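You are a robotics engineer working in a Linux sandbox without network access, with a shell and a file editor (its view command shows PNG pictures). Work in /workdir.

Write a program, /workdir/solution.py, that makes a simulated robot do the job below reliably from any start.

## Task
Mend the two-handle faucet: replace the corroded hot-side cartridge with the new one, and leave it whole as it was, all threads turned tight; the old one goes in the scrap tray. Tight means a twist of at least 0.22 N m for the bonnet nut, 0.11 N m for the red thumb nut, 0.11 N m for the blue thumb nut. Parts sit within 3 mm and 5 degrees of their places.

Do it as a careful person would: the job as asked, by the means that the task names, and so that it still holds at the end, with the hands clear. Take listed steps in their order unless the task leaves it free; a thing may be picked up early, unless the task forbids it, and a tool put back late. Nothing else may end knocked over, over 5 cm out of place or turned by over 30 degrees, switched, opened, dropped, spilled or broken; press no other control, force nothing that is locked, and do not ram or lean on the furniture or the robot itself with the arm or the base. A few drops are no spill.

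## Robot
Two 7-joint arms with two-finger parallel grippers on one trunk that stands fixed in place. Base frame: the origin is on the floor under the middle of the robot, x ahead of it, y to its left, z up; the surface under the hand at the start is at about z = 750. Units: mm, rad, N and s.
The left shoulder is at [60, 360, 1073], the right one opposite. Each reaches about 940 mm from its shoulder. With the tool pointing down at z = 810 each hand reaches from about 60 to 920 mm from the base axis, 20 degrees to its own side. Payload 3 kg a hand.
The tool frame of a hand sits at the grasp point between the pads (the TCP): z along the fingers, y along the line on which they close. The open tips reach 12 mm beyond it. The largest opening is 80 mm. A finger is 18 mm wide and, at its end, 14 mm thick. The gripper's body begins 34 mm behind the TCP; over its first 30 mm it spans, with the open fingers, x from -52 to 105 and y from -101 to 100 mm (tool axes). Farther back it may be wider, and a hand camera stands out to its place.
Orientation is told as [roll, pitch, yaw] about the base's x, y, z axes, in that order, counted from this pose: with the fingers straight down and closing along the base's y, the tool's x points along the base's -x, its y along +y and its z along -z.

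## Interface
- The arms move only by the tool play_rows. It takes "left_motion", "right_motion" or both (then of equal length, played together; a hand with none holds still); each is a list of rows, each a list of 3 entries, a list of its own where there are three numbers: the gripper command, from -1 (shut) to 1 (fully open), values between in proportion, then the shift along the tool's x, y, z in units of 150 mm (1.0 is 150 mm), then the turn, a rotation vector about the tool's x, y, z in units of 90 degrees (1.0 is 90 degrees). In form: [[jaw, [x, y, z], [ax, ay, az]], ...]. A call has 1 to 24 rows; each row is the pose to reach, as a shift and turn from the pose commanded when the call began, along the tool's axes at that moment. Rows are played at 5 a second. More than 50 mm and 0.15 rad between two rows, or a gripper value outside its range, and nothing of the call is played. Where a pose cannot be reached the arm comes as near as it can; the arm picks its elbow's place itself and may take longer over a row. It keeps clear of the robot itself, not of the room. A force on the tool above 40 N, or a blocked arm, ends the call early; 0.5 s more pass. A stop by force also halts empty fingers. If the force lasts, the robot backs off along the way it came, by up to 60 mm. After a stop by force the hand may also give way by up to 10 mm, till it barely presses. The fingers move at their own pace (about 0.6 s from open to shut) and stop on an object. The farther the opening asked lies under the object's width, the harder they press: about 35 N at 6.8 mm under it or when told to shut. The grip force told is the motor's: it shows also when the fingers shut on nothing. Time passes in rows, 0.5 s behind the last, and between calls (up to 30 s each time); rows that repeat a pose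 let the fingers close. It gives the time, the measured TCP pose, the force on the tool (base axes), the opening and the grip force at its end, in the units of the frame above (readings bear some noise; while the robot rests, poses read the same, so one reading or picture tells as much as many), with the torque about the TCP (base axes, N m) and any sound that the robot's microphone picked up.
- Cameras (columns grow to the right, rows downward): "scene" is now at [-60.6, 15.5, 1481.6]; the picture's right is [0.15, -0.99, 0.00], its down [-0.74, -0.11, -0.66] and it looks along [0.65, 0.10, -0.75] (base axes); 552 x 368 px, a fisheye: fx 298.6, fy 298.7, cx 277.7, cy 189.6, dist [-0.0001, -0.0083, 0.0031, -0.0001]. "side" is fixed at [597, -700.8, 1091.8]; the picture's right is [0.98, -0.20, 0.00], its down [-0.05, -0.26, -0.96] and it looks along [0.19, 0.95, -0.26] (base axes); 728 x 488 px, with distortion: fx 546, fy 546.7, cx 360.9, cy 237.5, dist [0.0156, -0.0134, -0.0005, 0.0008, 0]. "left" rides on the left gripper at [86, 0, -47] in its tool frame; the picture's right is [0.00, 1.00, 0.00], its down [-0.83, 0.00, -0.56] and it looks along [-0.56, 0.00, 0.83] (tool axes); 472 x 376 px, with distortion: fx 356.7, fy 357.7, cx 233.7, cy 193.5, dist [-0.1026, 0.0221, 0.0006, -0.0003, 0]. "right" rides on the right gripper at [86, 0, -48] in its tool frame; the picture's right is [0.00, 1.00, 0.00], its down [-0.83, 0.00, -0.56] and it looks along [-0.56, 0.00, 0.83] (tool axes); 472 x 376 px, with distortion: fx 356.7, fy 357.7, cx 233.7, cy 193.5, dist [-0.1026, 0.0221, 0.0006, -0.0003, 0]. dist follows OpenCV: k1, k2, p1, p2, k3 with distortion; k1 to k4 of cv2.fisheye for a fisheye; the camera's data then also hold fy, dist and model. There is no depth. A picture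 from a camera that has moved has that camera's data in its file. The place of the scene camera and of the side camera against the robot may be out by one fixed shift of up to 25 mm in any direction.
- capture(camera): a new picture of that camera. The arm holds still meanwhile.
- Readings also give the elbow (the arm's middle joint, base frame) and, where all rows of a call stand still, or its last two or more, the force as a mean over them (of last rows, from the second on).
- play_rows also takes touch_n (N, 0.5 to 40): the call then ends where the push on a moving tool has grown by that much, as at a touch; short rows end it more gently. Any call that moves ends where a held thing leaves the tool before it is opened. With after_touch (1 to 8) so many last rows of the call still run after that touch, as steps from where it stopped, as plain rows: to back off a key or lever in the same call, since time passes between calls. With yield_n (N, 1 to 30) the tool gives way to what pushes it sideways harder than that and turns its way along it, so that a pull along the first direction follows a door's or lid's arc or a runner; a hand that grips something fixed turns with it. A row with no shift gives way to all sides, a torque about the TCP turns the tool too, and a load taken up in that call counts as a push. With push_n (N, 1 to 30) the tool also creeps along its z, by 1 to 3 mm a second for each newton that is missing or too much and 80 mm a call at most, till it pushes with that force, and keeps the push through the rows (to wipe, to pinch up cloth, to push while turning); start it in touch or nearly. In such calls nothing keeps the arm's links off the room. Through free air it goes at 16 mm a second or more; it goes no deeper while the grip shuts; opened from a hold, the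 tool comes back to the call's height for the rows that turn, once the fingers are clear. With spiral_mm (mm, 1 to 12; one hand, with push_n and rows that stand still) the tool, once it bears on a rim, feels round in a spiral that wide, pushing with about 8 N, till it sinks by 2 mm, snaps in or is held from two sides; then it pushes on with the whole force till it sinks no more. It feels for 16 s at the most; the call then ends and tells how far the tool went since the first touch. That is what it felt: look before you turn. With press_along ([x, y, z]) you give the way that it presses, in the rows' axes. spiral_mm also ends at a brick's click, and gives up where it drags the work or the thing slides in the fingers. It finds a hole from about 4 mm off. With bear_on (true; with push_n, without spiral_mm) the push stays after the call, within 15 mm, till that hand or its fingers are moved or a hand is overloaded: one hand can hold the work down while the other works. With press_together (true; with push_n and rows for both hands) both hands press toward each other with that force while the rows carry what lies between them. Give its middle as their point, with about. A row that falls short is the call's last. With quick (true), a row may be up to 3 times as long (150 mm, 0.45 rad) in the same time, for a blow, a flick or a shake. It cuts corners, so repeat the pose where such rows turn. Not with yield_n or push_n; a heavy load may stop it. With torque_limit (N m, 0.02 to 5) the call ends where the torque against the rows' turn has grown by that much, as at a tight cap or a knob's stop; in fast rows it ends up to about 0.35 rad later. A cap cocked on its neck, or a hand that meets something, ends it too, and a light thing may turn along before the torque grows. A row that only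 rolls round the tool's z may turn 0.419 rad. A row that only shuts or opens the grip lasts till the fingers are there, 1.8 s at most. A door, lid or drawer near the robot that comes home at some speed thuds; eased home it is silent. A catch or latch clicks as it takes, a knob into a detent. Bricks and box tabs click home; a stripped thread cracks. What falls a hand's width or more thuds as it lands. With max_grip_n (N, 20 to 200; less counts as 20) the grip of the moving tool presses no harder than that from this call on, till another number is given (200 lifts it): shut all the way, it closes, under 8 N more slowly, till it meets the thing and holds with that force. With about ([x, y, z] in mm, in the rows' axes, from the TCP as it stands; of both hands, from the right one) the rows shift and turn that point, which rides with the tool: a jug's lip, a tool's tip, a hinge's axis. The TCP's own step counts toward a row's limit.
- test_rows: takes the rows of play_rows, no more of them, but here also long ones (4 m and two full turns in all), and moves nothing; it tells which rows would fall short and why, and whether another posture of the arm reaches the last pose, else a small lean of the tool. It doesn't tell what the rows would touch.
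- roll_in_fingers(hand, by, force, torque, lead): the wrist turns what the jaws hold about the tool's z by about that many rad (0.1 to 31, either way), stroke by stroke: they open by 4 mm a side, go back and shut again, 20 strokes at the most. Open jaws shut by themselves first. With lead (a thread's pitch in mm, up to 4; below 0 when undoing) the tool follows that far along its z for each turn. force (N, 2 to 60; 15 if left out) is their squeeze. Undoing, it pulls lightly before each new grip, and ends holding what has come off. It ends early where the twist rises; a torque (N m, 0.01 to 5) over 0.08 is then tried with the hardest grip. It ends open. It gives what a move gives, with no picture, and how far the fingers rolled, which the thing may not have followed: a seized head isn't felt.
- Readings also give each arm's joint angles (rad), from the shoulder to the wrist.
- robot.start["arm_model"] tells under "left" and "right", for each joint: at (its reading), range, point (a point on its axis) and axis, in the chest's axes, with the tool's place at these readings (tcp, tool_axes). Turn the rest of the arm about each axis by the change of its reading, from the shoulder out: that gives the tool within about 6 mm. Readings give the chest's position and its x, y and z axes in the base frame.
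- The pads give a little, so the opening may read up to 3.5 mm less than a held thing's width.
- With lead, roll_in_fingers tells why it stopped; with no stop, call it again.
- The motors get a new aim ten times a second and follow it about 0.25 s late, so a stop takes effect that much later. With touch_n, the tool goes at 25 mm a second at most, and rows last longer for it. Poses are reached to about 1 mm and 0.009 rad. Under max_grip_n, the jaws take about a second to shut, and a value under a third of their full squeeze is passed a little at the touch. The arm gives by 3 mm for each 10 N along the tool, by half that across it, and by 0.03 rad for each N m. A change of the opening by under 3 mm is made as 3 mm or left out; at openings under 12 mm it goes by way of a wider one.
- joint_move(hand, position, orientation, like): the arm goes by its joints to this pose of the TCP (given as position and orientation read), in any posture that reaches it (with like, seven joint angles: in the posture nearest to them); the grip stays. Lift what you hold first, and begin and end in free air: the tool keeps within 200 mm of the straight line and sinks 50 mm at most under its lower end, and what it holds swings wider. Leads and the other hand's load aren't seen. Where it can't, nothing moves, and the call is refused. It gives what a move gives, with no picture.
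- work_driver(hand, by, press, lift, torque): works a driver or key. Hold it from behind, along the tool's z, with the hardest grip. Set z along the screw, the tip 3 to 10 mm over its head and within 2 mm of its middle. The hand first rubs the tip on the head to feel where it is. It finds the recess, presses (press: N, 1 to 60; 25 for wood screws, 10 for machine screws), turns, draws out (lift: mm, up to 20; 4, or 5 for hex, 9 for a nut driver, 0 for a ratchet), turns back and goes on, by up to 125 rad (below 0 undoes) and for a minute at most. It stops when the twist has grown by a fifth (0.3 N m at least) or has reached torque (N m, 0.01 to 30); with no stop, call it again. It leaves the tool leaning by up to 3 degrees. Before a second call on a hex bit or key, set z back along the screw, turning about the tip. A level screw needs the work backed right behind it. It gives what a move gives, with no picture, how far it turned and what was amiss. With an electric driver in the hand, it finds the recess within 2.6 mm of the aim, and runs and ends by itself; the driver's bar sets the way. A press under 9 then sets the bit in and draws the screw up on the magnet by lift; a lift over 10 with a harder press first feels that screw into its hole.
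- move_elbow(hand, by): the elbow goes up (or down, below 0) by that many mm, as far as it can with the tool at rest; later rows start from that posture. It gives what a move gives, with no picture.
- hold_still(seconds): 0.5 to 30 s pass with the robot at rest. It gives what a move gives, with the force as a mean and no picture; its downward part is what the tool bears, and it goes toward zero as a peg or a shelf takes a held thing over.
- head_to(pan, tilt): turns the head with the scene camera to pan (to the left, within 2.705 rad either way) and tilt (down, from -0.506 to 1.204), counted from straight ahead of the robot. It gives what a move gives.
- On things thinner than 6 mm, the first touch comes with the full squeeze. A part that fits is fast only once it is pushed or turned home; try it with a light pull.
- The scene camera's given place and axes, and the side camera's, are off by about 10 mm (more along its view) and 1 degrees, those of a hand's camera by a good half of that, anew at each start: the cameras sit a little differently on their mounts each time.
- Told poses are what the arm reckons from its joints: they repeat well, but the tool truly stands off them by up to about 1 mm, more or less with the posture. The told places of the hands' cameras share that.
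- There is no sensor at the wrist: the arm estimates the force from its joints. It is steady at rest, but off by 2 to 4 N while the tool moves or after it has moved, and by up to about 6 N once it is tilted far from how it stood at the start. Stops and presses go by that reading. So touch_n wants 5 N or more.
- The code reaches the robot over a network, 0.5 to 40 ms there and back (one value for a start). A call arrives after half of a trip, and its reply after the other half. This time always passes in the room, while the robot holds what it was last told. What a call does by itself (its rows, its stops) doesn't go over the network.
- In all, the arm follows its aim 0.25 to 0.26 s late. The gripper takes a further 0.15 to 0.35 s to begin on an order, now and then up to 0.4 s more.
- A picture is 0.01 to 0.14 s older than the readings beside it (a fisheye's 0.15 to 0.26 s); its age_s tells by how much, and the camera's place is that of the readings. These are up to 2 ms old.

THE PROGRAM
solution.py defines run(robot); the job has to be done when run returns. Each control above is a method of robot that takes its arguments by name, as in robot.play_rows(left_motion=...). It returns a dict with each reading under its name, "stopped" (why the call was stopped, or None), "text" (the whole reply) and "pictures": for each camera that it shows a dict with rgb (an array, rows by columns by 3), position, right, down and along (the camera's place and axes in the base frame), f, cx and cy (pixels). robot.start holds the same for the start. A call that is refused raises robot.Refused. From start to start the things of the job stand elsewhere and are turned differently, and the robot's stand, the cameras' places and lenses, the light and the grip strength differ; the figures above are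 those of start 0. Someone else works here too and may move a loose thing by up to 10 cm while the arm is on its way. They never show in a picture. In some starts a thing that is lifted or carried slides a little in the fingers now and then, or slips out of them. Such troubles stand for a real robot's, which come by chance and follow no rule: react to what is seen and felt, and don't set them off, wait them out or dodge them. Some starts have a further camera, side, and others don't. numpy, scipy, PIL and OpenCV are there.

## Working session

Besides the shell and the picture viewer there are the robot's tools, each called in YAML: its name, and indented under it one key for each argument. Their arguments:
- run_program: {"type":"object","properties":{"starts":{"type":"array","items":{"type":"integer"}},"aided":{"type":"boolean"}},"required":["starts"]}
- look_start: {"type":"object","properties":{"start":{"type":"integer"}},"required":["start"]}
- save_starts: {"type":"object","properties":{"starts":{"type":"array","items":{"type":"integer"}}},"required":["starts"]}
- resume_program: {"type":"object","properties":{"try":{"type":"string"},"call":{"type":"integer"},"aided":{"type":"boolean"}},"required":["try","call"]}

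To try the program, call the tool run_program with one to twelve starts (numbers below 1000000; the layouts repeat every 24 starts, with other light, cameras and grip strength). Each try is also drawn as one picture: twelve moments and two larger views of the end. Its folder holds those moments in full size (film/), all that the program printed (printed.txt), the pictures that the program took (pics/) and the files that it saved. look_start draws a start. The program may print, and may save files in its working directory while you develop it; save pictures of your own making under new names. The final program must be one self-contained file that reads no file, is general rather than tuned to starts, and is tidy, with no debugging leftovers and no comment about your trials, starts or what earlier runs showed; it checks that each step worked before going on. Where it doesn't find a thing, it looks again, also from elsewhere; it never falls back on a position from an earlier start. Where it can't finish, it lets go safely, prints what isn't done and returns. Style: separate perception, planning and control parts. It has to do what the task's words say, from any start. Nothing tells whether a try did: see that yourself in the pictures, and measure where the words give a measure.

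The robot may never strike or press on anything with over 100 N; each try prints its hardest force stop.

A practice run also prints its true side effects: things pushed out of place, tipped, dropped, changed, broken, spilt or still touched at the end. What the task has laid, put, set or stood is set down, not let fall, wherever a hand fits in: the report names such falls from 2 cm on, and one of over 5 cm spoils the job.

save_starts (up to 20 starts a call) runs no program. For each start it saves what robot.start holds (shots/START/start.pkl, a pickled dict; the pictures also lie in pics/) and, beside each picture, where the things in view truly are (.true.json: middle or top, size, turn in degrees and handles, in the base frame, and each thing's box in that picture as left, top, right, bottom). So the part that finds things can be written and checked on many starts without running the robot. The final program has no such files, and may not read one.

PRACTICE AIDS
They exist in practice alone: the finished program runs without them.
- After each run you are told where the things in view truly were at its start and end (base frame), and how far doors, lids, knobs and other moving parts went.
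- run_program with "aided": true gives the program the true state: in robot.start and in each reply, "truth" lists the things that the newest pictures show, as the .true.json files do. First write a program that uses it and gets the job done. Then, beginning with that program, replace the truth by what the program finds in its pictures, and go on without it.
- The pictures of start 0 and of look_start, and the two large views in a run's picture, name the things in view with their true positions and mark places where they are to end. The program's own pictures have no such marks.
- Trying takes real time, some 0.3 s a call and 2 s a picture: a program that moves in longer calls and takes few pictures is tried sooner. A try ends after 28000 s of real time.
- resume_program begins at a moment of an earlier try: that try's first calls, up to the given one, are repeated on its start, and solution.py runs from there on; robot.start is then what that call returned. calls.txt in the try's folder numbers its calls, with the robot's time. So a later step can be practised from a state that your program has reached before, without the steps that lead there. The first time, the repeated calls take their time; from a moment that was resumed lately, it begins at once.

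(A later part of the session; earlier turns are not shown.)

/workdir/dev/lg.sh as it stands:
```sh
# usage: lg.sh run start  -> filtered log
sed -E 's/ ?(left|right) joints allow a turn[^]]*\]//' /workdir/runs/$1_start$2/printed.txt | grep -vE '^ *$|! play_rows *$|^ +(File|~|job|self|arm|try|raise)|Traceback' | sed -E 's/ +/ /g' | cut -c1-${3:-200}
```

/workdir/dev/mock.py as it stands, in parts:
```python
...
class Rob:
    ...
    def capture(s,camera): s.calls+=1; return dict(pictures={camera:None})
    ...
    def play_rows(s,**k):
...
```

run_program:
  starts: [72,73,74,75,76,77,78,79,80,81,82,83]
  aided: true

```text
start 72: the program ran to its end; ended at 449 s after 262 calls; force stops 0; side effects: none; picture: runs/025_start72/film.png
truly, at the start (base frame, mm): two-handle faucet middle [730.0, 60.0, 816.0], turned -90.0 degrees; new cartridge middle [773.0, 296.0, 790.0], turned -3.0 degrees; trim cover middle [773.0, 162.0, 818.0], turned -90.0 degrees; faucet handle middle [773.0, 162.0, 852.0], turned -90.0 degrees; trim cover middle [773.0, -42.0, 818.0], turned -90.0 degrees; faucet handle middle [773.0, -42.0, 852.0], turned -90.0 degrees; red thumb nut middle [773.0, 162.0, 874.0], turned -90.0 degrees; blue thumb nut middle [773.0, -42.0, 874.0], turned -90.0 degrees; scrap tray inside top [740.0, -180.0, 754.0], turned -90.0 degrees; spares dish middle [773.0, 296.0, 757.0], turned -93.0 degrees; scrap tray middle [740.0, -180.0, 761.0], turned -90.0 degrees
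truly, at the end (base frame, mm): two-handle faucet middle [730.0, 60.0, 816.0], turned -90.0 degrees; new cartridge middle [773.0, 296.0, 790.0], turned -3.0 degrees; trim cover middle [773.0, 162.0, 818.0], turned -90.0 degrees; faucet handle middle [773.0, 162.0, 852.0], turned -90.0 degrees; trim cover middle [773.0, -42.0, 818.0], turned -90.0 degrees; faucet handle middle [773.0, -42.0, 852.0], turned -90.0 degrees; red thumb nut middle [701.0, 157.0, 758.0], turned 167.0 degrees; blue thumb nut middle [773.0, -42.0, 874.0], turned -90.0 degrees; scrap tray inside top [740.0, -180.0, 754.0], turned -90.0 degrees
truly, parts that move: brown carton back bottom flap turns from 90 (shut) to 0 (open) degrees: 0 at the start, 0 to 0 on the way, 0 at the end; brown carton front bottom flap turns from 90 (shut) to 0 (open) degrees: 0 at the start, 0 to 0 on the way, 0 at the end; brown carton left bottom flap turns from 90 (shut) to 0 (open) degrees: 0 at the start, 0 to 0 on the way, 0 at the end

start 73: the program ran to its end; ended at 1004 s after 695 calls; force stops 0; side effects: none; picture: runs/025_start73/film.png
truly, at the start (base frame, mm): two-handle faucet middle [730.0, 60.0, 816.0], turned -90.0 degrees; new cartridge middle [746.0, 286.0, 790.0], turned -5.0 degrees; trim cover middle [773.0, 162.0, 818.0], turned -90.0 degrees; faucet handle middle [773.0, 162.0, 852.0], turned -90.0 degrees; trim cover middle [773.0, -42.0, 818.0], turned -90.0 degrees; faucet handle middle [773.0, -42.0, 852.0], turned -90.0 degrees; red thumb nut middle [773.0, 162.0, 874.0], turned -90.0 degrees; blue thumb nut middle [773.0, -42.0, 874.0], turned -90.0 degrees; scrap tray inside top [740.0, -180.0, 754.0], turned -90.0 degrees; scrap tray middle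 [740.0, -180.0, 761.0], turned -90.0 degrees; spares dish middle [746.0, 286.0, 757.0], turned -95.0 degrees
truly, at the end (base frame, mm): two-handle faucet middle [728.0, 60.0, 816.0], turned -89.0 degrees; new cartridge middle [770.0, 161.0, 838.0], turned -5.0 degrees; trim cover middle [769.0, 161.0, 818.0], turned -90.0 degrees; faucet handle middle [769.0, 161.0, 852.0], turned -88.0 degrees; trim cover middle [772.0, -41.0, 818.0], turned -89.0 degrees; faucet handle middle [772.0, -41.0, 852.0], turned -90.0 degrees; red thumb nut middle [770.0, 162.0, 874.0], turned 152.0 degrees; blue thumb nut middle [772.0, -41.0, 874.0], turned -108.0 degrees; corroded hot-side cartridge middle [734.0, -180.0, 790.0], turned -90.0 degrees; scrap tray inside top [740.0, -180.0, 754.0], turned -90.0 degrees
truly, parts that move: brown carton back bottom flap turns from 90 (shut) to 0 (open) degrees: 0 at the start, 0 to 0 on the way, 0 at the end; brown carton front bottom flap turns from 90 (shut) to 0 (open) degrees: 0 at the start, 0 to 0 on the way, 0 at the end; brown carton left bottom flap turns from 90 (shut) to 0 (open) degrees: 0 at the start, 0 to 0 on the way, 0 at the end

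start 74: the program ran to its end; ended at 1019 s after 707 calls; force stops 0; side effects: none; picture: runs/025_start74/film.png
truly, at the start (base frame, mm): two-handle faucet middle [730.0, 60.0, 816.0], turned -90.0 degrees; new cartridge middle [771.0, 292.0, 790.0], turned -1.0 degrees; trim cover middle [773.0, 162.0, 818.0], turned -90.0 degrees; faucet handle middle [773.0, 162.0, 852.0], turned -90.0 degrees; trim cover middle [773.0, -42.0, 818.0], turned -90.0 degrees; faucet handle middle [773.0, -42.0, 852.0], turned -90.0 degrees; red thumb nut middle [773.0, 162.0, 874.0], turned -90.0 degrees; blue thumb nut middle [773.0, -42.0, 874.0], turned -90.0 degrees; scrap tray inside top [740.0, -180.0, 754.0], turned -90.0 degrees; spares dish middle [771.0, 292.0, 757.0], turned -91.0 degrees; scrap tray middle [740.0, -180.0, 761.0], turned -90.0 degrees
truly, at the end (base frame, mm): two-handle faucet middle [732.0, 62.0, 816.0], turned -91.0 degrees; new cartridge middle [777.0, 164.0, 838.0], turned -1.0 degrees; trim cover middle [777.0, 164.0, 818.0], turned -91.0 degrees; faucet handle middle [777.0, 164.0, 852.0], turned -91.0 degrees; trim cover middle [773.0, -40.0, 818.0], turned -91.0 degrees; faucet handle middle [773.0, -40.0, 852.0], turned -91.0 degrees; red thumb nut middle [777.0, 163.0, 874.0], turned 157.0 degrees; blue thumb nut middle [773.0, -40.0, 874.0], turned -106.0 degrees; corroded hot-side cartridge middle [739.0, -182.0, 790.0], turned -90.0 degrees; scrap tray inside top [740.0, -180.0, 754.0], turned -90.0 degrees
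truly, parts that move: brown carton back bottom flap turns from 90 (shut) to 0 (open) degrees: 0 at the start, 0 to 0 on the way, 0 at the end; brown carton front bottom flap turns from 90 (shut) to 0 (open) degrees: 0 at the start, 0 to 0 on the way, 0 at the end; brown carton left bottom flap turns from 90 (shut) to 0 (open) degrees: 0 at the start, 0 to 0 on the way, 0 at the end

start 75: the program ran to its end; ended at 1163 s after 769 calls; force stops 0; side effects: none; picture: runs/025_start75/film.png
truly, at the start (base frame, mm): two-handle faucet middle [730.0, 60.0, 816.0], turned -90.0 degrees; new cartridge middle [758.0, 302.0, 790.0], turned 28.0 degrees; trim cover middle [773.0, 162.0, 818.0], turned -90.0 degrees; faucet handle middle [773.0, 162.0, 852.0], turned -90.0 degrees; trim cover middle [773.0, -42.0, 818.0], turned -90.0 degrees; faucet handle middle [773.0, -42.0, 852.0], turned -90.0 degrees; red thumb nut middle [773.0, 162.0, 874.0], turned -90.0 degrees; blue thumb nut middle [773.0, -42.0, 874.0], turned -90.0 degrees; scrap tray inside top [740.0, -180.0, 754.0], turned -90.0 degrees; scrap tray middle [740.0, -180.0, 761.0], turned -90.0 degrees; spares dish middle [758.0, 302.0, 757.0], turned -62.0 degrees
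truly, at the end (base frame, mm): two-handle faucet middle [729.0, 61.0, 816.0], turned -89.0 degrees; new cartridge middle [770.0, 163.0, 838.0], turned 45.0 degrees; trim cover middle [771.0, 163.0, 818.0], turned -144.0 degrees; faucet handle middle [770.0, 164.0, 852.0], turned -100.0 degrees; trim cover middle [773.0, -40.0, 818.0], turned -89.0 degrees; faucet handle middle [773.0, -40.0, 852.0], turned -89.0 degrees; red thumb nut middle [771.0, 163.0, 874.0], turned 160.0 degrees; blue thumb nut middle [773.0, -40.0, 874.0], turned -105.0 degrees; corroded hot-side cartridge middle [735.0, -180.0, 790.0], turned -90.0 degrees; scrap tray inside top [740.0, -180.0, 754.0], turned -90.0 degrees
truly, parts that move: brown carton back bottom flap turns from 90 (shut) to 0 (open) degrees: 0 at the start, 0 to 0 on the way, 0 at the end; brown carton front bottom flap turns from 90 (shut) to 0 (open) degrees: 0 at the start, 0 to 0 on the way, 0 at the end; brown carton left bottom flap turns from 90 (shut) to 0 (open) degrees: 0 at the start, 0 to 0 on the way, 0 at the end

start 76: the program ran to its end; ended at 1110 s after 747 calls; force stops 0; side effects: none; picture: runs/025_start76/film.png
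truly, at the start (base frame, mm): two-handle faucet middle [730.0, 60.0, 816.0], turned -90.0 degrees; new cartridge middle [760.0, 301.0, 790.0], turned -31.0 degrees; trim cover middle [773.0, 162.0, 818.0], turned -90.0 degrees; faucet handle middle [773.0, 162.0, 852.0], turned -90.0 degrees; trim cover middle [773.0, -42.0, 818.0], turned -90.0 degrees; faucet handle middle [773.0, -42.0, 852.0], turned -90.0 degrees; red thumb nut middle [773.0, 162.0, 874.0], turned -90.0 degrees; blue thumb nut middle [773.0, -42.0, 874.0], turned -90.0 degrees; scrap tray inside top [740.0, -180.0, 754.0], turned -90.0 degrees; scrap tray middle [740.0, -180.0, 761.0], turned -90.0 degrees
truly, at the end (base frame, mm): two-handle faucet middle [730.0, 60.0, 816.0], turned -90.0 degrees; new cartridge middle [773.0, 162.0, 838.0], turned -31.0 degrees; trim cover middle [773.0, 161.0, 818.0], turned -90.0 degrees; faucet handle middle [773.0, 161.0, 852.0], turned -90.0 degrees; trim cover middle [773.0, -42.0, 818.0], turned -90.0 degrees; faucet handle middle [773.0, -42.0, 852.0], turned -90.0 degrees; red thumb nut middle [773.0, 162.0, 874.0], turned 159.0 degrees; blue thumb nut middle [773.0, -42.0, 874.0], turned -104.0 degrees; corroded hot-side cartridge middle [735.0, -181.0, 790.0], turned -76.0 degrees; scrap tray inside top [740.0, -180.0, 754.0], turned -90.0 degrees
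truly, parts that move: brown carton back bottom flap turns from 90 (shut) to 0 (open) degrees: 0 at the start, 0 to 0 on the way, 0 at the end; brown carton front bottom flap turns from 90 (shut) to 0 (open) degrees: 0 at the start, 0 to 0 on the way, 0 at the end; brown carton left bottom flap turns from 90 (shut) to 0 (open) degrees: 0 at the start, 0 to 0 on the way, 0 at the end

start 77: the program ran to its end; ended at 911 s after 659 calls; force stops 0; side effects: none; picture: runs/025_start77/film.png
truly, at the start (base frame, mm): two-handle faucet middle [730.0, 110.0, 816.0], turned -90.0 degrees; new cartridge middle [771.0, 354.0, 790.0], turned -15.0 degrees; trim cover middle [773.0, 212.0, 818.0], turned -90.0 degrees; faucet handle middle [773.0, 212.0, 852.0], turned -90.0 degrees; trim cover middle [773.0, 8.0, 818.0], turned -90.0 degrees; faucet handle middle [773.0, 8.0, 852.0], turned -90.0 degrees; red thumb nut middle [773.0, 212.0, 874.0], turned -90.0 degrees; blue thumb nut middle [773.0, 8.0, 874.0], turned -90.0 degrees; scrap tray inside top [740.0, -130.0, 754.0], turned -90.0 degrees; scrap tray middle [740.0, -130.0, 761.0], turned -90.0 degrees; spares dish middle [771.0, 354.0, 757.0], turned -105.0 degrees
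truly, at the end (base frame, mm): two-handle faucet middle [730.0, 111.0, 816.0], turned -90.0 degrees; new cartridge middle [771.0, 213.0, 838.0], turned -14.0 degrees; trim cover middle [772.0, 213.0, 818.0], turned -90.0 degrees; faucet handle middle [771.0, 213.0, 852.0], turned -90.0 degrees; trim cover middle [773.0, 10.0, 818.0], turned -90.0 degrees; faucet handle middle [773.0, 10.0, 852.0], turned -90.0 degrees; red thumb nut middle [772.0, 213.0, 874.0], turned 155.0 degrees; blue thumb nut middle [773.0, 10.0, 874.0], turned -104.0 degrees; corroded hot-side cartridge middle [738.0, -131.0, 790.0], turned -90.0 degrees; scrap tray inside top [740.0, -130.0, 754.0], turned -90.0 degrees
truly, parts that move: brown carton back bottom flap turns from 90 (shut) to 0 (open) degrees: 0 at the start, 0 to 0 on the way, 0 at the end; brown carton front bottom flap turns from 90 (shut) to 0 (open) degrees: 0 at the start, 0 to 0 on the way, 0 at the end; brown carton left bottom flap turns from 90 (shut) to 0 (open) degrees: 0 at the start, 0 to 0 on the way, 0 at the end

start 78: the program ran to its end; ended at 971 s after 692 calls; force stops 0; side effects: none; picture: runs/025_start78/film.png
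truly, at the start (base frame, mm): two-handle faucet middle [730.0, 60.0, 816.0], turned -90.0 degrees; new cartridge middle [766.0, 306.0, 790.0], turned -3.0 degrees; trim cover middle [773.0, 162.0, 818.0], turned -90.0 degrees; faucet handle middle [773.0, 162.0, 852.0], turned -90.0 degrees; trim cover middle [773.0, -42.0, 818.0], turned -90.0 degrees; faucet handle middle [773.0, -42.0, 852.0], turned -90.0 degrees; red thumb nut middle [773.0, 162.0, 874.0], turned -90.0 degrees; blue thumb nut middle [773.0, -42.0, 874.0], turned -90.0 degrees; scrap tray inside top [740.0, -180.0, 754.0], turned -90.0 degrees; scrap tray middle [740.0, -180.0, 761.0], turned -90.0 degrees
truly, at the end (base frame, mm): two-handle faucet middle [728.0, 60.0, 816.0], turned -89.0 degrees; new cartridge middle [769.0, 162.0, 838.0], turned -3.0 degrees; trim cover middle [768.0, 163.0, 818.0], turned -94.0 degrees; faucet handle middle [769.0, 163.0, 852.0], turned -90.0 degrees; trim cover middle [772.0, -40.0, 818.0], turned -89.0 degrees; faucet handle middle [772.0, -41.0, 852.0], turned -89.0 degrees; red thumb nut middle [769.0, 163.0, 874.0], turned 157.0 degrees; blue thumb nut middle [772.0, -41.0, 874.0], turned -102.0 degrees; corroded hot-side cartridge middle [735.0, -180.0, 790.0], turned -89.0 degrees; scrap tray inside top [740.0, -180.0, 754.0], turned -90.0 degrees
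truly, parts that move: brown carton back bottom flap turns from 90 (shut) to 0 (open) degrees: 0 at the start, 0 to 0 on the way, 0 at the end; brown carton front bottom flap turns from 90 (shut) to 0 (open) degrees: 0 at the start, 0 to 0 on the way, 0 at the end; brown carton left bottom flap turns from 90 (shut) to 0 (open) degrees: 0 at the start, 0 to 0 on the way, 0 at the end

start 79: the program ran to its end; ended at 955 s after 696 calls; force stops 0; side effects: none; picture: runs/025_start79/film.png
truly, at the start (base frame, mm): two-handle faucet middle [730.0, 60.0, 816.0], turned -90.0 degrees; new cartridge middle [760.0, 294.0, 790.0], turned 0.0 degrees; trim cover middle [773.0, 162.0, 818.0], turned -90.0 degrees; faucet handle middle [773.0, 162.0, 852.0], turned -90.0 degrees; trim cover middle [773.0, -42.0, 818.0], turned -90.0 degrees; faucet handle middle [773.0, -42.0, 852.0], turned -90.0 degrees; red thumb nut middle [773.0, 162.0, 874.0], turned -90.0 degrees; blue thumb nut middle [773.0, -42.0, 874.0], turned -90.0 degrees; scrap tray inside top [740.0, -180.0, 754.0], turned -90.0 degrees; scrap tray middle [740.0, -180.0, 761.0], turned -90.0 degrees; spares dish middle [760.0, 294.0, 757.0], turned -90.0 degrees
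truly, at the end (base frame, mm): two-handle faucet middle [731.0, 62.0, 816.0], turned -90.0 degrees; new cartridge middle [775.0, 163.0, 838.0], turned 0.0 degrees; trim cover middle [776.0, 163.0, 818.0], turned -90.0 degrees; faucet handle middle [775.0, 163.0, 852.0], turned -91.0 degrees; trim cover middle [774.0, -40.0, 818.0], turned -90.0 degrees; faucet handle middle [773.0, -40.0, 852.0], turned -91.0 degrees; red thumb nut middle [775.0, 163.0, 874.0], turned 36.0 degrees; blue thumb nut middle [773.0, -40.0, 874.0], turned -103.0 degrees; corroded hot-side cartridge middle [735.0, -187.0, 790.0], turned -91.0 degrees; scrap tray inside top [740.0, -180.0, 754.0], turned -90.0 degrees
truly, parts that move: brown carton back bottom flap turns from 90 (shut) to 0 (open) degrees: 0 at the start, 0 to 0 on the way, 0 at the end; brown carton front bottom flap turns from 90 (shut) to 0 (open) degrees: 0 at the start, 0 to 0 on the way, 0 at the end; brown carton left bottom flap turns from 90 (shut) to 0 (open) degrees: 0 at the start, 0 to 0 on the way, 0 at the end

start 80: the program ran to its end; ended at 935 s after 695 calls; force stops 0; side effects: none; picture: runs/025_start80/film.png
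truly, at the start (base frame, mm): two-handle faucet middle [730.0, 10.0, 816.0], turned -90.0 degrees; new cartridge middle [752.0, 248.0, 790.0], turned 7.0 degrees; trim cover middle [773.0, 112.0, 818.0], turned -90.0 degrees; faucet handle middle [773.0, 112.0, 852.0], turned -90.0 degrees; trim cover middle [773.0, -92.0, 818.0], turned -90.0 degrees; faucet handle middle [773.0, -92.0, 852.0], turned -90.0 degrees; red thumb nut middle [773.0, 112.0, 874.0], turned -90.0 degrees; blue thumb nut middle [773.0, -92.0, 874.0], turned -90.0 degrees; scrap tray inside top [740.0, -230.0, 754.0], turned -90.0 degrees; spares dish middle [752.0, 248.0, 757.0], turned -83.0 degrees; scrap tray middle [740.0, -230.0, 761.0], turned -90.0 degrees
truly, at the end (base frame, mm): two-handle faucet middle [729.0, 11.0, 816.0], turned -90.0 degrees; new cartridge middle [771.0, 112.0, 838.0], turned 7.0 degrees; trim cover middle [771.0, 112.0, 818.0], turned -95.0 degrees; faucet handle middle [771.0, 112.0, 852.0], turned -94.0 degrees; trim cover middle [773.0, -90.0, 818.0], turned -90.0 degrees; faucet handle middle [773.0, -90.0, 852.0], turned -90.0 degrees; red thumb nut middle [771.0, 113.0, 874.0], turned 155.0 degrees; blue thumb nut middle [773.0, -90.0, 874.0], turned -101.0 degrees; corroded hot-side cartridge middle [715.0, -212.0, 790.0], turned -90.0 degrees; scrap tray inside top [740.0, -230.0, 754.0], turned -90.0 degrees
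truly, parts that move: brown carton back bottom flap turns from 90 (shut) to 0 (open) degrees: 0 at the start, 0 to 0 on the way, 0 at the end; brown carton front bottom flap turns from 90 (shut) to 0 (open) degrees: 0 at the start, 0 to 0 on the way, 0 at the end; brown carton left bottom flap turns from 90 (shut) to 0 (open) degrees: 0 at the start, 0 to 0 on the way, 0 at the end

start 81: the program ran to its end; ended at 952 s after 670 calls; force stops 0; side effects: none; picture: runs/025_start81/film.png
truly, at the start (base frame, mm): two-handle faucet middle [730.0, 60.0, 816.0], turned -90.0 degrees; new cartridge middle [752.0, 284.0, 790.0], turned 0.0 degrees; trim cover middle [773.0, 162.0, 818.0], turned -90.0 degrees; faucet handle middle [773.0, 162.0, 852.0], turned -90.0 degrees; trim cover middle [773.0, -42.0, 818.0], turned -90.0 degrees; faucet handle middle [773.0, -42.0, 852.0], turned -90.0 degrees; red thumb nut middle [773.0, 162.0, 874.0], turned -90.0 degrees; blue thumb nut middle [773.0, -42.0, 874.0], turned -90.0 degrees; scrap tray inside top [740.0, -180.0, 754.0], turned -90.0 degrees; scrap tray middle [740.0, -180.0, 761.0], turned -90.0 degrees
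truly, at the end (base frame, mm): two-handle faucet middle [731.0, 60.0, 816.0], turned -90.0 degrees; new cartridge middle [775.0, 161.0, 838.0], turned 0.0 degrees; trim cover middle [775.0, 161.0, 818.0], turned -90.0 degrees; faucet handle middle [774.0, 161.0, 852.0], turned -46.0 degrees; trim cover middle [773.0, -42.0, 818.0], turned -90.0 degrees; faucet handle middle [773.0, -42.0, 852.0], turned -91.0 degrees; red thumb nut middle [774.0, 162.0, 874.0], turned 159.0 degrees; blue thumb nut middle [773.0, -42.0, 874.0], turned -106.0 degrees; corroded hot-side cartridge middle [736.0, -186.0, 790.0], turned -90.0 degrees; scrap tray inside top [740.0, -180.0, 754.0], turned -90.0 degrees
truly, parts that move: brown carton back bottom flap turns from 90 (shut) to 0 (open) degrees: 0 at the start, 0 to 0 on the way, 0 at the end; brown carton front bottom flap turns from 90 (shut) to 0 (open) degrees: 0 at the start, 0 to 0 on the way, 0 at the end; brown carton left bottom flap turns from 90 (shut) to 0 (open) degrees: 0 at the start, 0 to 0 on the way, 0 at the end

start 82: the program ran to its end; ended at 894 s after 366 calls; force stops 0; side effects: none; picture: runs/025_start82/film.png
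truly, at the start (base frame, mm): two-handle faucet middle [730.0, 60.0, 816.0], turned -90.0 degrees; new cartridge middle [772.0, 308.0, 790.0], turned 28.0 degrees; trim cover middle [773.0, 162.0, 818.0], turned -90.0 degrees; faucet handle middle [773.0, 162.0, 852.0], turned -90.0 degrees; trim cover middle [773.0, -42.0, 818.0], turned -90.0 degrees; faucet handle middle [773.0, -42.0, 852.0], turned -90.0 degrees; red thumb nut middle [773.0, 162.0, 874.0], turned -90.0 degrees; blue thumb nut middle [773.0, -42.0, 874.0], turned -90.0 degrees; scrap tray inside top [740.0, -180.0, 754.0], turned -90.0 degrees; spares dish middle [772.0, 308.0, 757.0], turned -62.0 degrees; scrap tray middle [740.0, -180.0, 761.0], turned -90.0 degrees
truly, at the end (base frame, mm): two-handle faucet middle [730.0, 60.0, 816.0], turned -90.0 degrees; new cartridge middle [773.0, 308.0, 790.0], turned 28.0 degrees; trim cover middle [665.0, 337.0, 774.0], turned -137.0 degrees; faucet handle middle [639.0, 269.0, 763.0], turned -90.0 degrees; trim cover middle [773.0, -42.0, 818.0], turned -90.0 degrees; faucet handle middle [773.0, -42.0, 852.0], turned -90.0 degrees; bonnet nut middle [773.0, 161.0, 817.0], turned -90.0 degrees; red thumb nut middle [639.0, 199.0, 758.0], turned 105.0 degrees; blue thumb nut middle [773.0, -42.0, 874.0], turned -90.0 degrees; corroded hot-side cartridge middle [773.0, 161.0, 838.0], turned -90.0 degrees; scrap tray inside top [740.0, -180.0, 754.0], turned -90.0 degrees
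truly, parts that move: brown carton back bottom flap turns from 90 (shut) to 0 (open) degrees: 0 at the start, 0 to 0 on the way, 0 at the end; brown carton front bottom flap turns from 90 (shut) to 0 (open) degrees: 0 at the start, 0 to 0 on the way, 0 at the end; brown carton left bottom flap turns from 90 (shut) to 0 (open) degrees: 0 at the start, 0 to 0 on the way, 0 at the end

start 83: the program ran to its end; ended at 997 s after 684 calls; force stops 0; side effects: none; picture: runs/025_start83/film.png
truly, at the start (base frame, mm): two-handle faucet middle [730.0, 160.0, 816.0], turned -90.0 degrees; new cartridge middle [758.0, 413.0, 790.0], turned -32.0 degrees; trim cover middle [773.0, 262.0, 818.0], turned -90.0 degrees; faucet handle middle [773.0, 262.0, 852.0], turned -90.0 degrees; trim cover middle [773.0, 58.0, 818.0], turned -90.0 degrees; faucet handle middle [773.0, 58.0, 852.0], turned -90.0 degrees; red thumb nut middle [773.0, 262.0, 874.0], turned -90.0 degrees; blue thumb nut middle [773.0, 58.0, 874.0], turned -90.0 degrees; scrap tray inside top [740.0, -80.0, 754.0], turned -90.0 degrees; scrap tray middle [740.0, -80.0, 761.0], turned -90.0 degrees; spares dish middle [758.0, 413.0, 757.0], turned -122.0 degrees
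truly, at the end (base frame, mm): two-handle faucet middle [728.0, 160.0, 816.0], turned -89.0 degrees; new cartridge middle [770.0, 262.0, 838.0], turned 82.0 degrees; trim cover middle [770.0, 262.0, 818.0], turned -90.0 degrees; faucet handle middle [770.0, 262.0, 852.0], turned -90.0 degrees; trim cover middle [772.0, 59.0, 818.0], turned -89.0 degrees; faucet handle middle [772.0, 59.0, 852.0], turned -89.0 degrees; red thumb nut middle [770.0, 262.0, 874.0], turned 160.0 degrees; blue thumb nut middle [772.0, 59.0, 874.0], turned -103.0 degrees; corroded hot-side cartridge middle [737.0, -80.0, 790.0], turned -89.0 degrees; scrap tray inside top [740.0, -80.0, 754.0], turned -90.0 degrees
truly, parts that move: brown carton back bottom flap turns from 90 (shut) to 0 (open) degrees: 0 at the start, 0 to 0 on the way, 0 at the end; brown carton front bottom flap turns from 90 (shut) to 0 (open) degrees: 0 at the start, 0 to 0 on the way, 0 at the end; brown carton left bottom flap turns from 90 (shut) to 0 (open) degrees: 0 at the start, 0 to 0 on the way, 0 at the end
```

```bash
cd /workdir; for s in 72 82; do echo "=== $s"; bash dev/lg.sh 025 $s 230 | grep -E 'DROP|While|Not done|mended|spiral|END| ! |search|drag|Error|close_on|set_down| T |X ' | tail -75; done
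```

```text
=== 72
 0.0 #0 T blue thum(773,-42,874 y-90 t0) two-handl(730,60,816 y-90 t0) new cartr(773,296,790 y-3 t0) trim cove(773,162,818 y-90 t0) faucet ha(773,162,852 y-90 t0) trim cove(773,-42,818 y-90 t0) faucet ha(773,-42,852 y-90 t0) red t
 44.3 #33 close_on L G(red thumb nut,P[772.5 161. 866.3]y-196t0,w21/36) 30.00 -> None pt=[772.4 160.8 866.3] e=[ 0.2 -0.3 -0.8] gap=20.7 F=[-0.9 0.2 1. ] off=[-0.3 0. 15.2]
 51.9 #41 T red thumb(773,162,875 y-180 t0)
 60.2 #45 T red thumb(773,162,876 y90 t0)
 68.5 #49 T red thumb(773,162,877 y0 t0)
 77.5 #53 T red thumb(773,162,877 y-90 t0)
 87.7 #59 T red thumb(773,162,879 y-179 t0)
 89.9 #61 T red thumb(773,162,885 y-180 t0)
 91.9 #63 T red thumb(698,160,861 y-180 t0)
 91.9 #63 DROP red thumb nut [697.2 159.7 852.2]
 93.3 #64 ! play_rows heard: thud
 93.3 #64 T red thumb(698,162,758 y-180 t0)
 96.4 #66 X set_down Trouble the red thumb nut has slipped out of the fingers
While trying to take off the red thumb nut: the red thumb nut has slipped out of the fingers.
 106.1 #71 T corroded (773,162,838 y-90 t0)
 136.1 #89 search L red thumb nut -> Lie[696.5 160.5 758.5]l2b97 
 151.3 #95 drag L P[696.5 160.1 767.3]y-57t-15 P[667. 200.5 767.3]y-57t-15 -> None pt=[667.5 200.3 898. ] e=[ 0.5 -0.1 0.7] gap=0.0 F=[-0.7 1.7 -1.3]
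 151.3 #95 T red thumb(698,162,758 y178 t0)
While trying to take off the red thumb nut: the fingers could not get round the red thumb nut.
 185.5 #117 search L red thumb nut -> Lie[696.2 160.9 758.5]l2b87 
 202.1 #123 drag L P[696.2 160.6 767.3]y-57t-15 P[666.7 200.9 767.3]y-57t-15 -> None pt=[666.2 201.5 897.3] e=[-0.5 0.6 -0. ] gap=0.0 F=[ 0.4 1.4 -1. ]
 202.1 #123 T red thumb(698,162,758 y175 t0)
While trying to take off the red thumb nut: the fingers could not get round the red thumb nut.
 239.5 #145 search L red thumb nut -> Lie[696.5 160.2 758.4]l2b98 
 254.9 #151 drag L P[696.5 159.9 767.3]y-57t-15 P[667. 200.3 767.3]y-57t-15 -> None pt=[667.2 200.5 897. ] e=[ 0.2 0.2 -0.3] gap=0.0 F=[ 0.1 0.7 -0.5]
 254.9 #151 T red thumb(698,160,758 y170 t0)
While trying to take off the red thumb nut: the fingers could not get round the red thumb nut.
 291.4 #173 search L red thumb nut -> Lie[697.1 158.6 758.3]l2b106 
 307.9 #179 drag L P[697.2 158.3 767.3]y-58t-15 P[667.9 198.8 767.3]y-58t-15 -> None pt=[667.4 199.1 897.5] e=[-0.5 0.3 0.2] gap=0.0 F=[-0.4 0.9 -0.3]
 307.9 #179 T red thumb(698,159,758 y168 t0)
While trying to take off the red thumb nut: the fingers could not get round the red thumb nut.
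 342.2 #201 search L red thumb nut -> Lie[697. 158.1 758.3]l2b106 
 357.5 #207 drag L P[697.1 157.8 767.3]y-58t-15 P[667.9 198.4 767.3]y-58t-15 -> None pt=[668.3 198.5 896.8] e=[ 0.4 0.1 -0.5] gap=0.0 F=[ 0.1 1. -0.1]
While trying to take off the red thumb nut: the fingers could not get round the red thumb nut.
 394.3 #229 search L red thumb nut -> Lie[696.4 159.7 757.7]l2b92 
 408.8 #235 drag L P[696.4 159.5 767.3]y-57t-15 P[667.1 200. 767.3]y-57t-15 -> None pt=[666.7 199.6 897.6] e=[-0.4 -0.3 0.3] gap=0.0 F=[ 0.5 1.1 -1.4]
 408.8 #235 T red thumb(701,157,758 y167 t0)
While trying to take off the red thumb nut: the fingers could not get round the red thumb nut.
 442.9 #257 search L red thumb nut -> Lie[699.1 157. 757.6]l1b82 
While trying to take off the red thumb nut: the fingers could not get round the red thumb nut.
Not done: take off the red thumb nut; take off the handle; take off the trim cover; take off the bonnet nut; take off the old cartridge; put the old cartridge in the scrap tray; fit the new cartridge; fit the bonnet nut; fit the t
 449.2 #262 END rt=901
=== 82
 0.0 #0 T blue thum(773,-42,874 y-90 t0) two-handl(730,60,816 y-90 t0) new cartr(772,308,790 y28 t0) trim cove(773,162,818 y-90 t0) faucet ha(773,162,852 y-90 t0) trim cove(773,-42,818 y-90 t0) faucet ha(773,-42,852 y-90 t0) red t
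 44.8 #35 close_on L G(red thumb nut,P[773.5 160. 866.3]y-196t0,w21/36) 30.00 -> None pt=[773.7 161.1 866.3] e=[0.1 1.1 0.5] gap=20.7 F=[1.6 0.6 0. ] off=[ 0.2 0. 16.5]
 52.4 #43 T red thumb(773,162,875 y-180 t0)
 61.0 #47 T red thumb(773,162,876 y90 t0)
 70.0 #51 T red thumb(773,162,877 y0 t0)
 78.7 #55 T red thumb(773,162,877 y-90 t0)
 88.3 #61 T red thumb(773,161,879 y-180 t0)
 89.7 #63 T red thumb(774,161,885 y-180 t0)
 92.8 #65 T red thumb(639,199,801 y106 t0)
 97.3 #66 T red thumb(640,199,759 y105 t0)
 100.5 #68 set_down L -> None P[638.8 199.5 891.6]y-1t0
 103.9 #74 T corroded (773,161,838 y-90 t0)
 109.0 #77 close_on L G(handle,P[773.1 160.6 839.3]y-1t0,w43/58) 20.00 -> None pt=[773.1 160.5 839.3] e=[ 0.2 -0.1 -0.1] gap=43.8 F=[ 1.3 -0.5 0.6] off=[ 0.2 0. 20.9]
 110.4 #79 T faucet ha(773,161,858 y-90 t0)
 114.4 #81 T faucet ha(639,270,805 y-90 t1)
 118.7 #82 T faucet ha(639,269,764 y-90 t1)
 121.5 #84 set_down L -> None P[638.9 269.6 886.4]y-0t0
 132.3 #93 close_on L G(trim cover,P[773. 159.9 802.3]y90t40,w48/64) 20.00 -> None pt=[772.5 159.9 802.3] e=[-0.5 -0.1 0.2] gap=48.6 F=[-1.9 -1. 2.6] off=[-14.3 -0. 21. ]
 133.7 #95 T trim cove(773,161,824 y-90 t0)
 137.0 #97 T trim cove(734,213,888 y-90 t0)
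 137.0 #97 DROP trim cover [734.6 211.3 871.4]
 138.1 #98 ! play_rows heard: thud
 138.1 #98 T trim cove(691,306,774 y-136 t90)
 142.1 #100 X set_down Trouble the trim cover has slipped out of the fingers
While trying to take off the trim cover: the trim cover has slipped out of the fingers.
 150.6 #105 T bonnet nu(773,161,817 y-90 t0)
 323.8 #159 search L trim cover -> Lie[691.7 304.9 774.4]l89b-46 
 343.6 #165 X close_on Trouble the trim cover is not between the fingers
While trying to take off the trim cover: the trim cover is not between the fingers.
 354.9 #170 T trim cove(689,311,774 y-137 t90)
 414.1 #192 search L trim cover -> Lie[688.9 310.1 773.8]l89b-48 
 433.2 #198 X close_on Trouble the trim cover is not between the fingers
While trying to take off the trim cover: the trim cover is not between the fingers.
 443.9 #203 T trim cove(685,315,774 y-138 t90)
 505.1 #225 search L trim cover -> Lie[685.6 314. 773.9]l89b-48 
 525.2 #231 X close_on Trouble the trim cover is not between the fingers
While trying to take off the trim cover: the trim cover is not between the fingers.
 536.5 #236 T trim cove(681,319,774 y-138 t90)
 596.4 #258 search L trim cover -> Lie[681.5 318.6 773.7]l89b-48 
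 615.8 #264 X close_on Trouble the trim cover is not between the fingers
While trying to take off the trim cover: the trim cover is not between the fingers.
 626.9 #269 T trim cove(677,324,774 y-137 t90)
 685.7 #291 search L trim cover -> Lie[677.4 322.8 773.3]l89b-47 
 705.1 #297 X close_on Trouble the trim cover is not between the fingers
While trying to take off the trim cover: the trim cover is not between the fingers.
 715.9 #302 T trim cove(674,328,774 y-137 t90)
 774.6 #324 search L trim cover -> Lie[673.8 326.3 773.4]l89b-47 
 793.3 #330 X close_on Trouble the trim cover is not between the fingers
While trying to take off the trim cover: the trim cover is not between the fingers.
 804.8 #335 T trim cove(669,332,774 y-137 t90)
 867.3 #357 search L trim cover -> Lie[669.5 331.3 773.1]l89b-47 
 887.4 #363 X close_on Trouble the trim cover is not between the fingers
While trying to take off the trim cover: the trim cover is not between the fingers.
Not done: take off the trim cover; take off the bonnet nut; take off the old cartridge; put the old cartridge in the scrap tray; fit the new cartridge; fit the bonnet nut; fit the trim cover; fit the handle; fit the red thumb nut;
 894.5 #366 END rt=1885
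```

```bash
cd /workdir; for s in 73 74 75 76 77 78 79 80 81 83; do echo "=== $s"; bash dev/lg.sh 025 $s 200 | grep -E 'DROP|While|Not done|mended|spiral|END|search|drag|Error'; done
```

```text
=== 73
 706.4 #505 DROP handle [690. 160.9 835.7]
While trying to fit the handle: the handle has slipped out of the fingers.
 766.1 #533 search L handle -> Lie[689.5 160.3 763. ]l0b157 
 783.5 #539 drag L P[689.6 160.3 776.3]y-58t-15 P[660.3 200.9 776.3]y-58t-15 -> None pt=[659.9 201.1 896.6] e=[-0.4 0.3 -0.2] gap=0.0 F=[ 0.2 -2.3 -1.3]
While trying to fit the handle: the fingers could not get round the handle.
 833.2 #563 search L handle -> Lie[678.7 178.8 763. ]l0b-155 
The faucet is mended and the old cartridge is in the scrap tray.
1004.3 #695 END rt=2516
=== 74
 290.3 #190 DROP bonnet nut [700.2 131.4 853.4]
While trying to take off the bonnet nut: the bonnet nut has slipped out of the fingers.
 351.5 #222 search L bonnet nut -> Lie[610.5 136. 758.2]l179b-67 
 419.0 #249 search L bonnet nut -> Lie[590.8 196.8 768.4]l91b28 
 476.6 #274 search L bonnet nut -> Lie[593.3 199.4 759. ]l0b165 
The faucet is mended and the old cartridge is in the scrap tray.
1019.3 #707 END rt=2628
=== 75
While trying to fit the new cartridge: the new cartridge has slipped out of the fingers.
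 480.4 #302 search L new cartridge -> Lie[756.6 302. 790.6]l0b-116 
 750.9 #532 DROP trim cover [684.7 162.5 818.5]
While trying to fit the trim cover: the trim cover has slipped out of the fingers.
 825.9 #562 search L trim cover -> Lie[684. 163. 765.9]l0b122 
 846.2 #568 drag L P[684. 163. 782.8]y-58t0 P[656.8 204.9 782.8]y-58t0 -> None pt=[656.7 205.3 894.6] e=[-0.1 0.4 0.4] gap=0.0 F=[-0.9 -0.6 -2. ]
While trying to fit the trim cover: the fingers could not get round the trim cover.
 917.1 #594 search L trim cover -> Lie[658.1 203.5 765.9]l0b156 
While trying to fit the handle: the handle has slipped out of the fingers.
1008.7 #647 search L handle -> Lie[634.6 286.5 763.7]l1b-55 
The faucet is mended and the old cartridge is in the scrap tray.
1163.0 #769 END rt=2865
=== 76
 338.5 #212 DROP old cartridge [703.9 162. 807.5]
While trying to take off the old cartridge: the old cartridge has slipped out of the fingers.
 394.3 #246 search L bonnet nut -> Lie[639.2 389.6 758.8]l0b-171 
 425.8 #262 search L old cartridge -> Lie[704.2 162.2 786.4]l0b82 
While trying to take off the old cartridge: the old cartridge is not between the fingers.
 495.1 #299 search L bonnet nut -> Lie[639.4 389.5 758.8]l0b149 
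 527.9 #315 search L old cartridge -> Lie[704.2 162.1 786.2]l0b-115 
 589.1 #342 search L old cartridge -> Lie[638.5 -90.5 786.5]l0b-132 
The faucet is mended and the old cartridge is in the scrap tray.
1109.6 #747 END rt=2645
=== 77
 395.8 #262 DROP new cartridge [771.6 276.3 823.5]
While trying to fit the new cartridge: the new cartridge has slipped out of the fingers.
 471.8 #296 search L new cartridge -> Lie[771.4 276. 786.9]l1b43 
The faucet is mended and the old cartridge is in the scrap tray.
 911.0 #659 END rt=2306
=== 78
 424.4 #281 DROP bonnet nut [750.5 237.4 807.9]
While trying to fit the bonnet nut: the bonnet nut has slipped out of the fingers.
 484.1 #313 search L bonnet nut -> Lie[749.8 237.4 760.1]l1b-98 
While trying to fit the trim cover: the trim cover has slipped out of the fingers.
 790.2 #552 search L trim cover -> Lie[629.7 337.5 767.2]l0b172 
The faucet is mended and the old cartridge is in the scrap tray.
 971.1 #692 END rt=2424
=== 79
 447.7 #296 spiral_in L -> None pt=[773.8 163. 812.6] e=[ 0. -0. -0.] gap=34.6 F=[-0.8 0.6 -0.1]
 725.3 #537 DROP red thumb nut [721. 179.8 887.1]
While trying to fit the red thumb nut: the red thumb nut has slipped out of the fingers.
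 764.5 #563 search L red thumb nut -> Lie[721.1 179.6 794.9]l1b92 
 821.0 #591 search L red thumb nut -> Lie[641.9 233.2 759.3]l1b124 
 845.2 #602 spiral_in L -> None pt=[774.8 164.2 868. ] e=[0. 0. 0.] gap=21.0 F=[ 3.2 -0.7 -0.9]
The faucet is mended and the old cartridge is in the scrap tray.
 955.2 #696 END rt=2440
=== 80
While trying to take off the handle: the handle has slipped out of the fingers.
While trying to take off the bonnet nut: the bonnet nut has slipped out of the fingers.
 441.3 #301 DROP old cartridge [ 715.2 -210.9 792.2]
While trying to put the old cartridge in the scrap tray: the old cartridge has slipped out of the fingers.
 484.3 #326 search R old cartridge -> Lie[ 715.3 -212.3 790.5]l0b-9 
The faucet is mended and the old cartridge is in the scrap tray.
 935.2 #695 END rt=2340
=== 81
 118.7 #79 DROP handle [737.5 190.9 895.7]
While trying to take off the handle: the handle has slipped out of the fingers.
 172.2 #106 search L handle -> Lie[735.1 192.7 808.1]l25b135 
 226.6 #131 search L handle -> Lie[639.2 269.1 764.5]l0b-92 
 548.0 #332 spiral_in L -> None pt=[774.3 160.7 812.9] e=[ 0. 0. -0.] gap=34.4 F=[-1.6 2.3 1.5]
 847.0 #577 spiral_in L -> None pt=[774.1 161.6 870.7] e=[ 0. 0. -0.] gap=20.7 F=[ 2.7 0.5 -1.3]
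The faucet is mended and the old cartridge is in the scrap tray.
 952.5 #670 END rt=2515
=== 83
 408.7 #262 DROP new cartridge [702.1 281.8 808.2]
While trying to fit the new cartridge: the new cartridge has slipped out of the fingers.
 478.6 #296 search L new cartridge -> Lie[695.4 350.8 759.7]l97b44 
 548.0 #321 search L new cartridge -> Lie[605.7 318.6 786.8]l1b-152 
The faucet is mended and the old cartridge is in the scrap tray.
 997.3 #684 END rt=2458
```

```bash
cd /workdir; bash dev/lg.sh 025 82 260 | sed -n '/search L trim cover/,$p' | head -30; grep -n '' runs/025_start82/calls.txt | sed -n '158,168p' | cut -c1-300; echo; bash dev/lg.sh 025 72 260 | sed -n '/search L red/,$p' | head -12;  sed -n '88,98p' runs/025_start72/calls.txt | cut -c1-300; bash dev/lg.sh 025 76 260 | grep -B6 -A3 'not between' | head -30
```

```text
 323.8 #159 search L trim cover -> Lie[691.7 304.9 774.4]l89b-46 
 341.3 #163 sink L 774.05 -> 0.10 pt=[680.5 317.4 774.2] e=[0.3 0.5 0.1] gap=49.2 F=[ 0. -3.6 1.2]
 343.6 #165 X close_on Trouble the trim cover is not between the fingers
While trying to take off the trim cover: the trim cover is not between the fingers.
 350.5 #168 STEP take off the trim cover rt=827
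 354.9 #170 T trim cove(689,311,774 y-137 t90)
 354.9 #170 best_match S3 [773. 159.9 802.3] 4 -> ([773. 162.8 802.3],0.44) p45
 358.2 #172 best_match S3brass [773.8 307.4 754.3] 15 -> ([773. 307.5 754.3],0.78) p46
 360.4 #174 best_match S1red [638.5 197.7 750.3] 15 -> ([638.4 198.2 750.3],0.87) p47
 361.7 #176 best_match S2white [639.4 268. 750.3] 15 -> ([639.6 268.9 750.3],0.84) p48
 374.3 #184 best_lie trim cover -> (Lie[689. 310.3 773.5]l90b-46,0.50) p52
 414.1 #192 best_lie trim cover -> (Lie[688.9 310.1 773.8]l89b-48,0.53) p56
 414.1 #192 search L trim cover -> Lie[688.9 310.1 773.8]l89b-48 
 430.9 #196 sink L 773.54 -> 0.36 pt=[677.4 321.9 773.9] e=[-0.3 -0.5 0.4] gap=49.0 F=[ 0.4 -1.5 0.7]
 433.2 #198 X close_on Trouble the trim cover is not between the fingers
While trying to take off the trim cover: the trim cover is not between the fingers.
 439.9 #201 STEP take off the trim cover rt=1002
 443.9 #203 T trim cove(685,315,774 y-138 t90)
 443.9 #203 best_match S3 [773. 159.9 802.3] 4 -> ([773.1 163.5 802.3],0.44) p57
 447.3 #205 best_match S3brass [773. 307.5 754.3] 15 -> ([773. 307.7 754.3],0.79) p58
 450.0 #207 best_match S1red [638.4 198.2 750.3] 15 -> ([638.5 198.2 750.3],0.87) p59
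 452.0 #209 best_match S2white [639.6 268.9 750.3] 15 -> ([639.9 268.2 750.3],0.82) p60
 464.4 #217 best_lie trim cover -> (Lie[685.8 314.2 772.7]l89b-48,0.51) p64
 505.1 #225 best_lie trim cover -> (Lie[685.6 314. 773.9]l89b-48,0.54) p68
 505.1 #225 search L trim cover -> Lie[685.6 314. 773.9]l89b-48 
 522.2 #229 sink L 773.60 -> 0.40 pt=[674.4 327.4 774. ] e=[-0.1 1. 0.4] gap=49.0 F=[ 0. -1.5 1.4]
 525.2 #231 X close_on Trouble the trim cover is not between the fingers
While trying to take off the trim cover: the trim cover is not between the fingers.
 532.1 #234 STEP take off the trim cover rt=1180
 536.5 #236 T trim cove(681,319,774 y-138 t90)
158:158 323.8 s play_rows
159:159 323.8 s capture
160:160 329.7 s test_rows
161:161 335.1 s play_rows
162:162 337.2 s play_rows
163:163 341.3 s play_rows
164:164 342.5 s play_rows
165:165 343.6 s play_rows
166:166 345.5 s play_rows
167:167 349.8 s play_rows
168:168 350.5 s play_rows

 136.1 #89 search L red thumb nut -> Lie[696.5 160.5 758.5]l2b97 
 151.3 #95 drag L P[696.5 160.1 767.3]y-57t-15 P[667. 200.5 767.3]y-57t-15 -> None pt=[667.5 200.3 898. ] e=[ 0.5 -0.1 0.7] gap=0.0 F=[-0.7 1.7 -1.3]
 151.3 #95 T red thumb(698,162,758 y178 t0)
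While trying to take off the red thumb nut: the fingers could not get round the red thumb nut.
 155.0 #97 STEP take off the red thumb nut rt=350
 159.7 #99 best_match S1red [772.5 161. 869.3] 4 -> ([772.5 161. 869.3],0.00) p22
 161.4 #101 best_match S3brass [771.8 294.9 754.3] 15 -> ([772. 295. 754.3],0.78) p23
 173.0 #109 best_lie red thumb nut -> (Lie[695.9 160.8 758.4]l2b131,0.59) p27
 185.5 #117 best_lie red thumb nut -> (Lie[696.2 160.9 758.5]l2b87,0.61) p31
 185.5 #117 search L red thumb nut -> Lie[696.2 160.9 758.5]l2b87 
 202.1 #123 drag L P[696.2 160.6 767.3]y-57t-15 P[666.7 200.9 767.3]y-57t-15 -> None pt=[666.2 201.5 897.3] e=[-0.5 0.6 -0. ] gap=0.0 F=[ 0.4 1.4 -1. ]
 202.1 #123 T red thumb(698,162,758 y175 t0)
88 136.1 s play_rows
89 136.1 s capture
90 138.2 s test_rows
91 143.3 s play_rows
92 144.8 s play_rows
93 145.5 s play_rows
94 149.4 s play_rows
95 151.3 s play_rows
96 154.3 s play_rows
97 155.0 s play_rows
98 159.7 s play_rows
 394.3 #246 best_lie bonnet nut -> (Lie[639.2 389.6 758.8]l0b-171,0.71) p36
 394.3 #246 search L bonnet nut -> Lie[639.2 389.6 758.8]l0b-171 
 407.6 #254 best_lie old cartridge -> (Lie[704.5 161.9 785.6]l0b-141,0.57) p40
 425.8 #262 best_lie old cartridge -> (Lie[704.2 162.2 786.4]l0b82,0.61) p44
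 425.8 #262 search L old cartridge -> Lie[704.2 162.2 786.4]l0b82 
 440.5 #266 sink L 750.05 -> -0.15 pt=[705.3 162.4 749.9] e=[ 1.1 0.3 -0.1] gap=28.1 F=[ 0.1 -0.7 -0.9]
 443.1 #268 X close_on Trouble the old cartridge is not between the fingers
While trying to take off the old cartridge: the old cartridge is not between the fingers.
 448.9 #271 STEP take off the old cartridge rt=1074
 453.1 #273 best_match S3green [773.3 161.5 802. ] 4 -> ([773.3 161.5 802. ],0.00) p45
 456.1 #275 best_match S3brass [760.3 300.6 754. ] 15 -> ([760.2 300.7 754. ],0.78) p46
```

View /workdir/runs/025_start82/film.png

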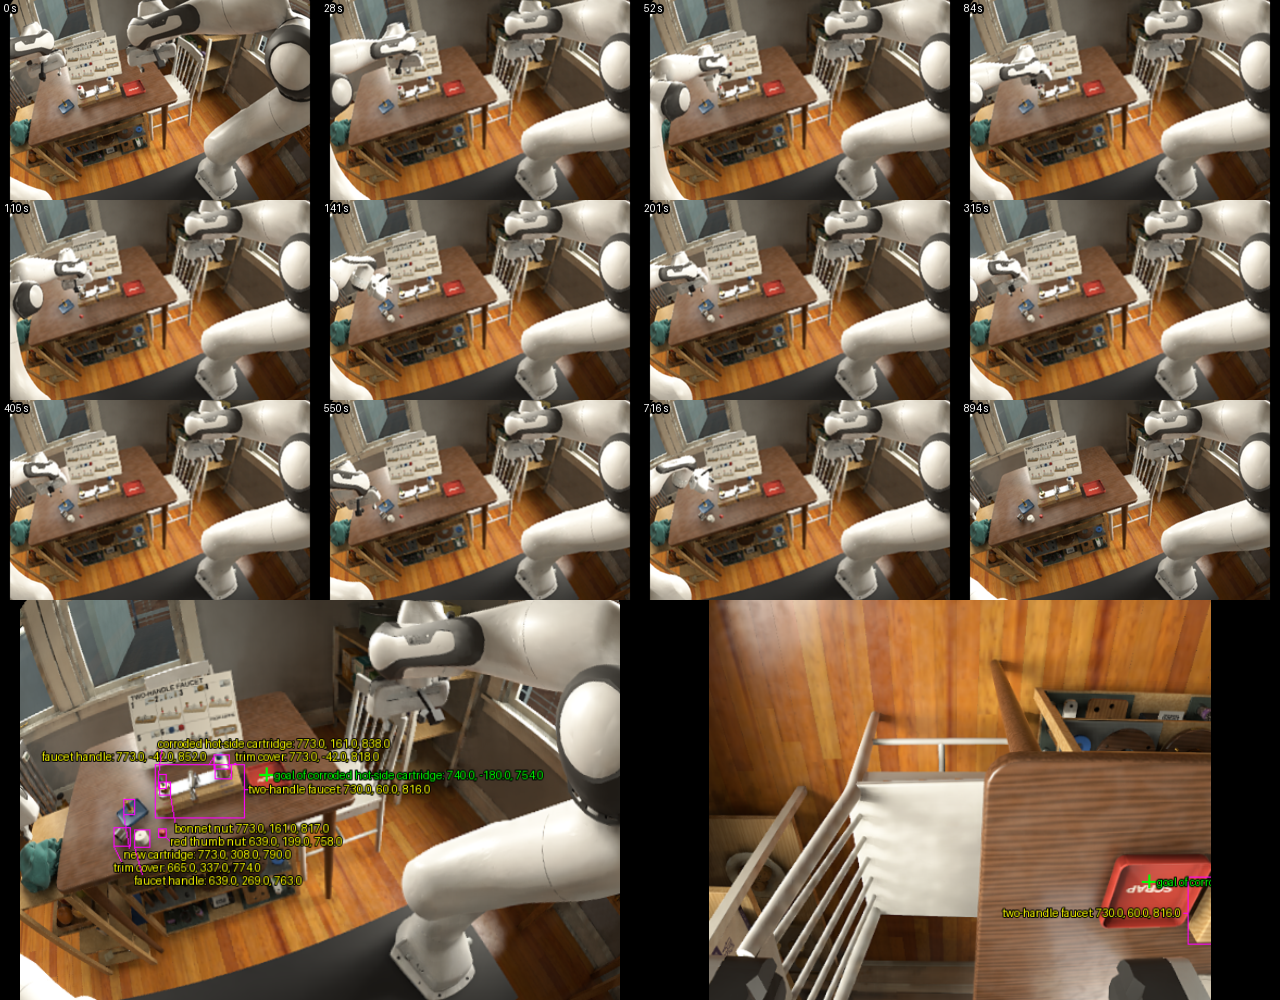

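```bash
cd /workdir; cat > solution.py <<'E'
def run(robot):
    s = robot.start
    print(s['text'])
    robot.capture(camera='left')
    r = robot.play_rows(left_motion=[[-1,[0,0,-0.1],[0,0,0]],[-1,[0,0,-0.2],[0,0,0]]])
    print(r['text'])
    robot.capture(camera='left')
E
```

```text
(no output)
```

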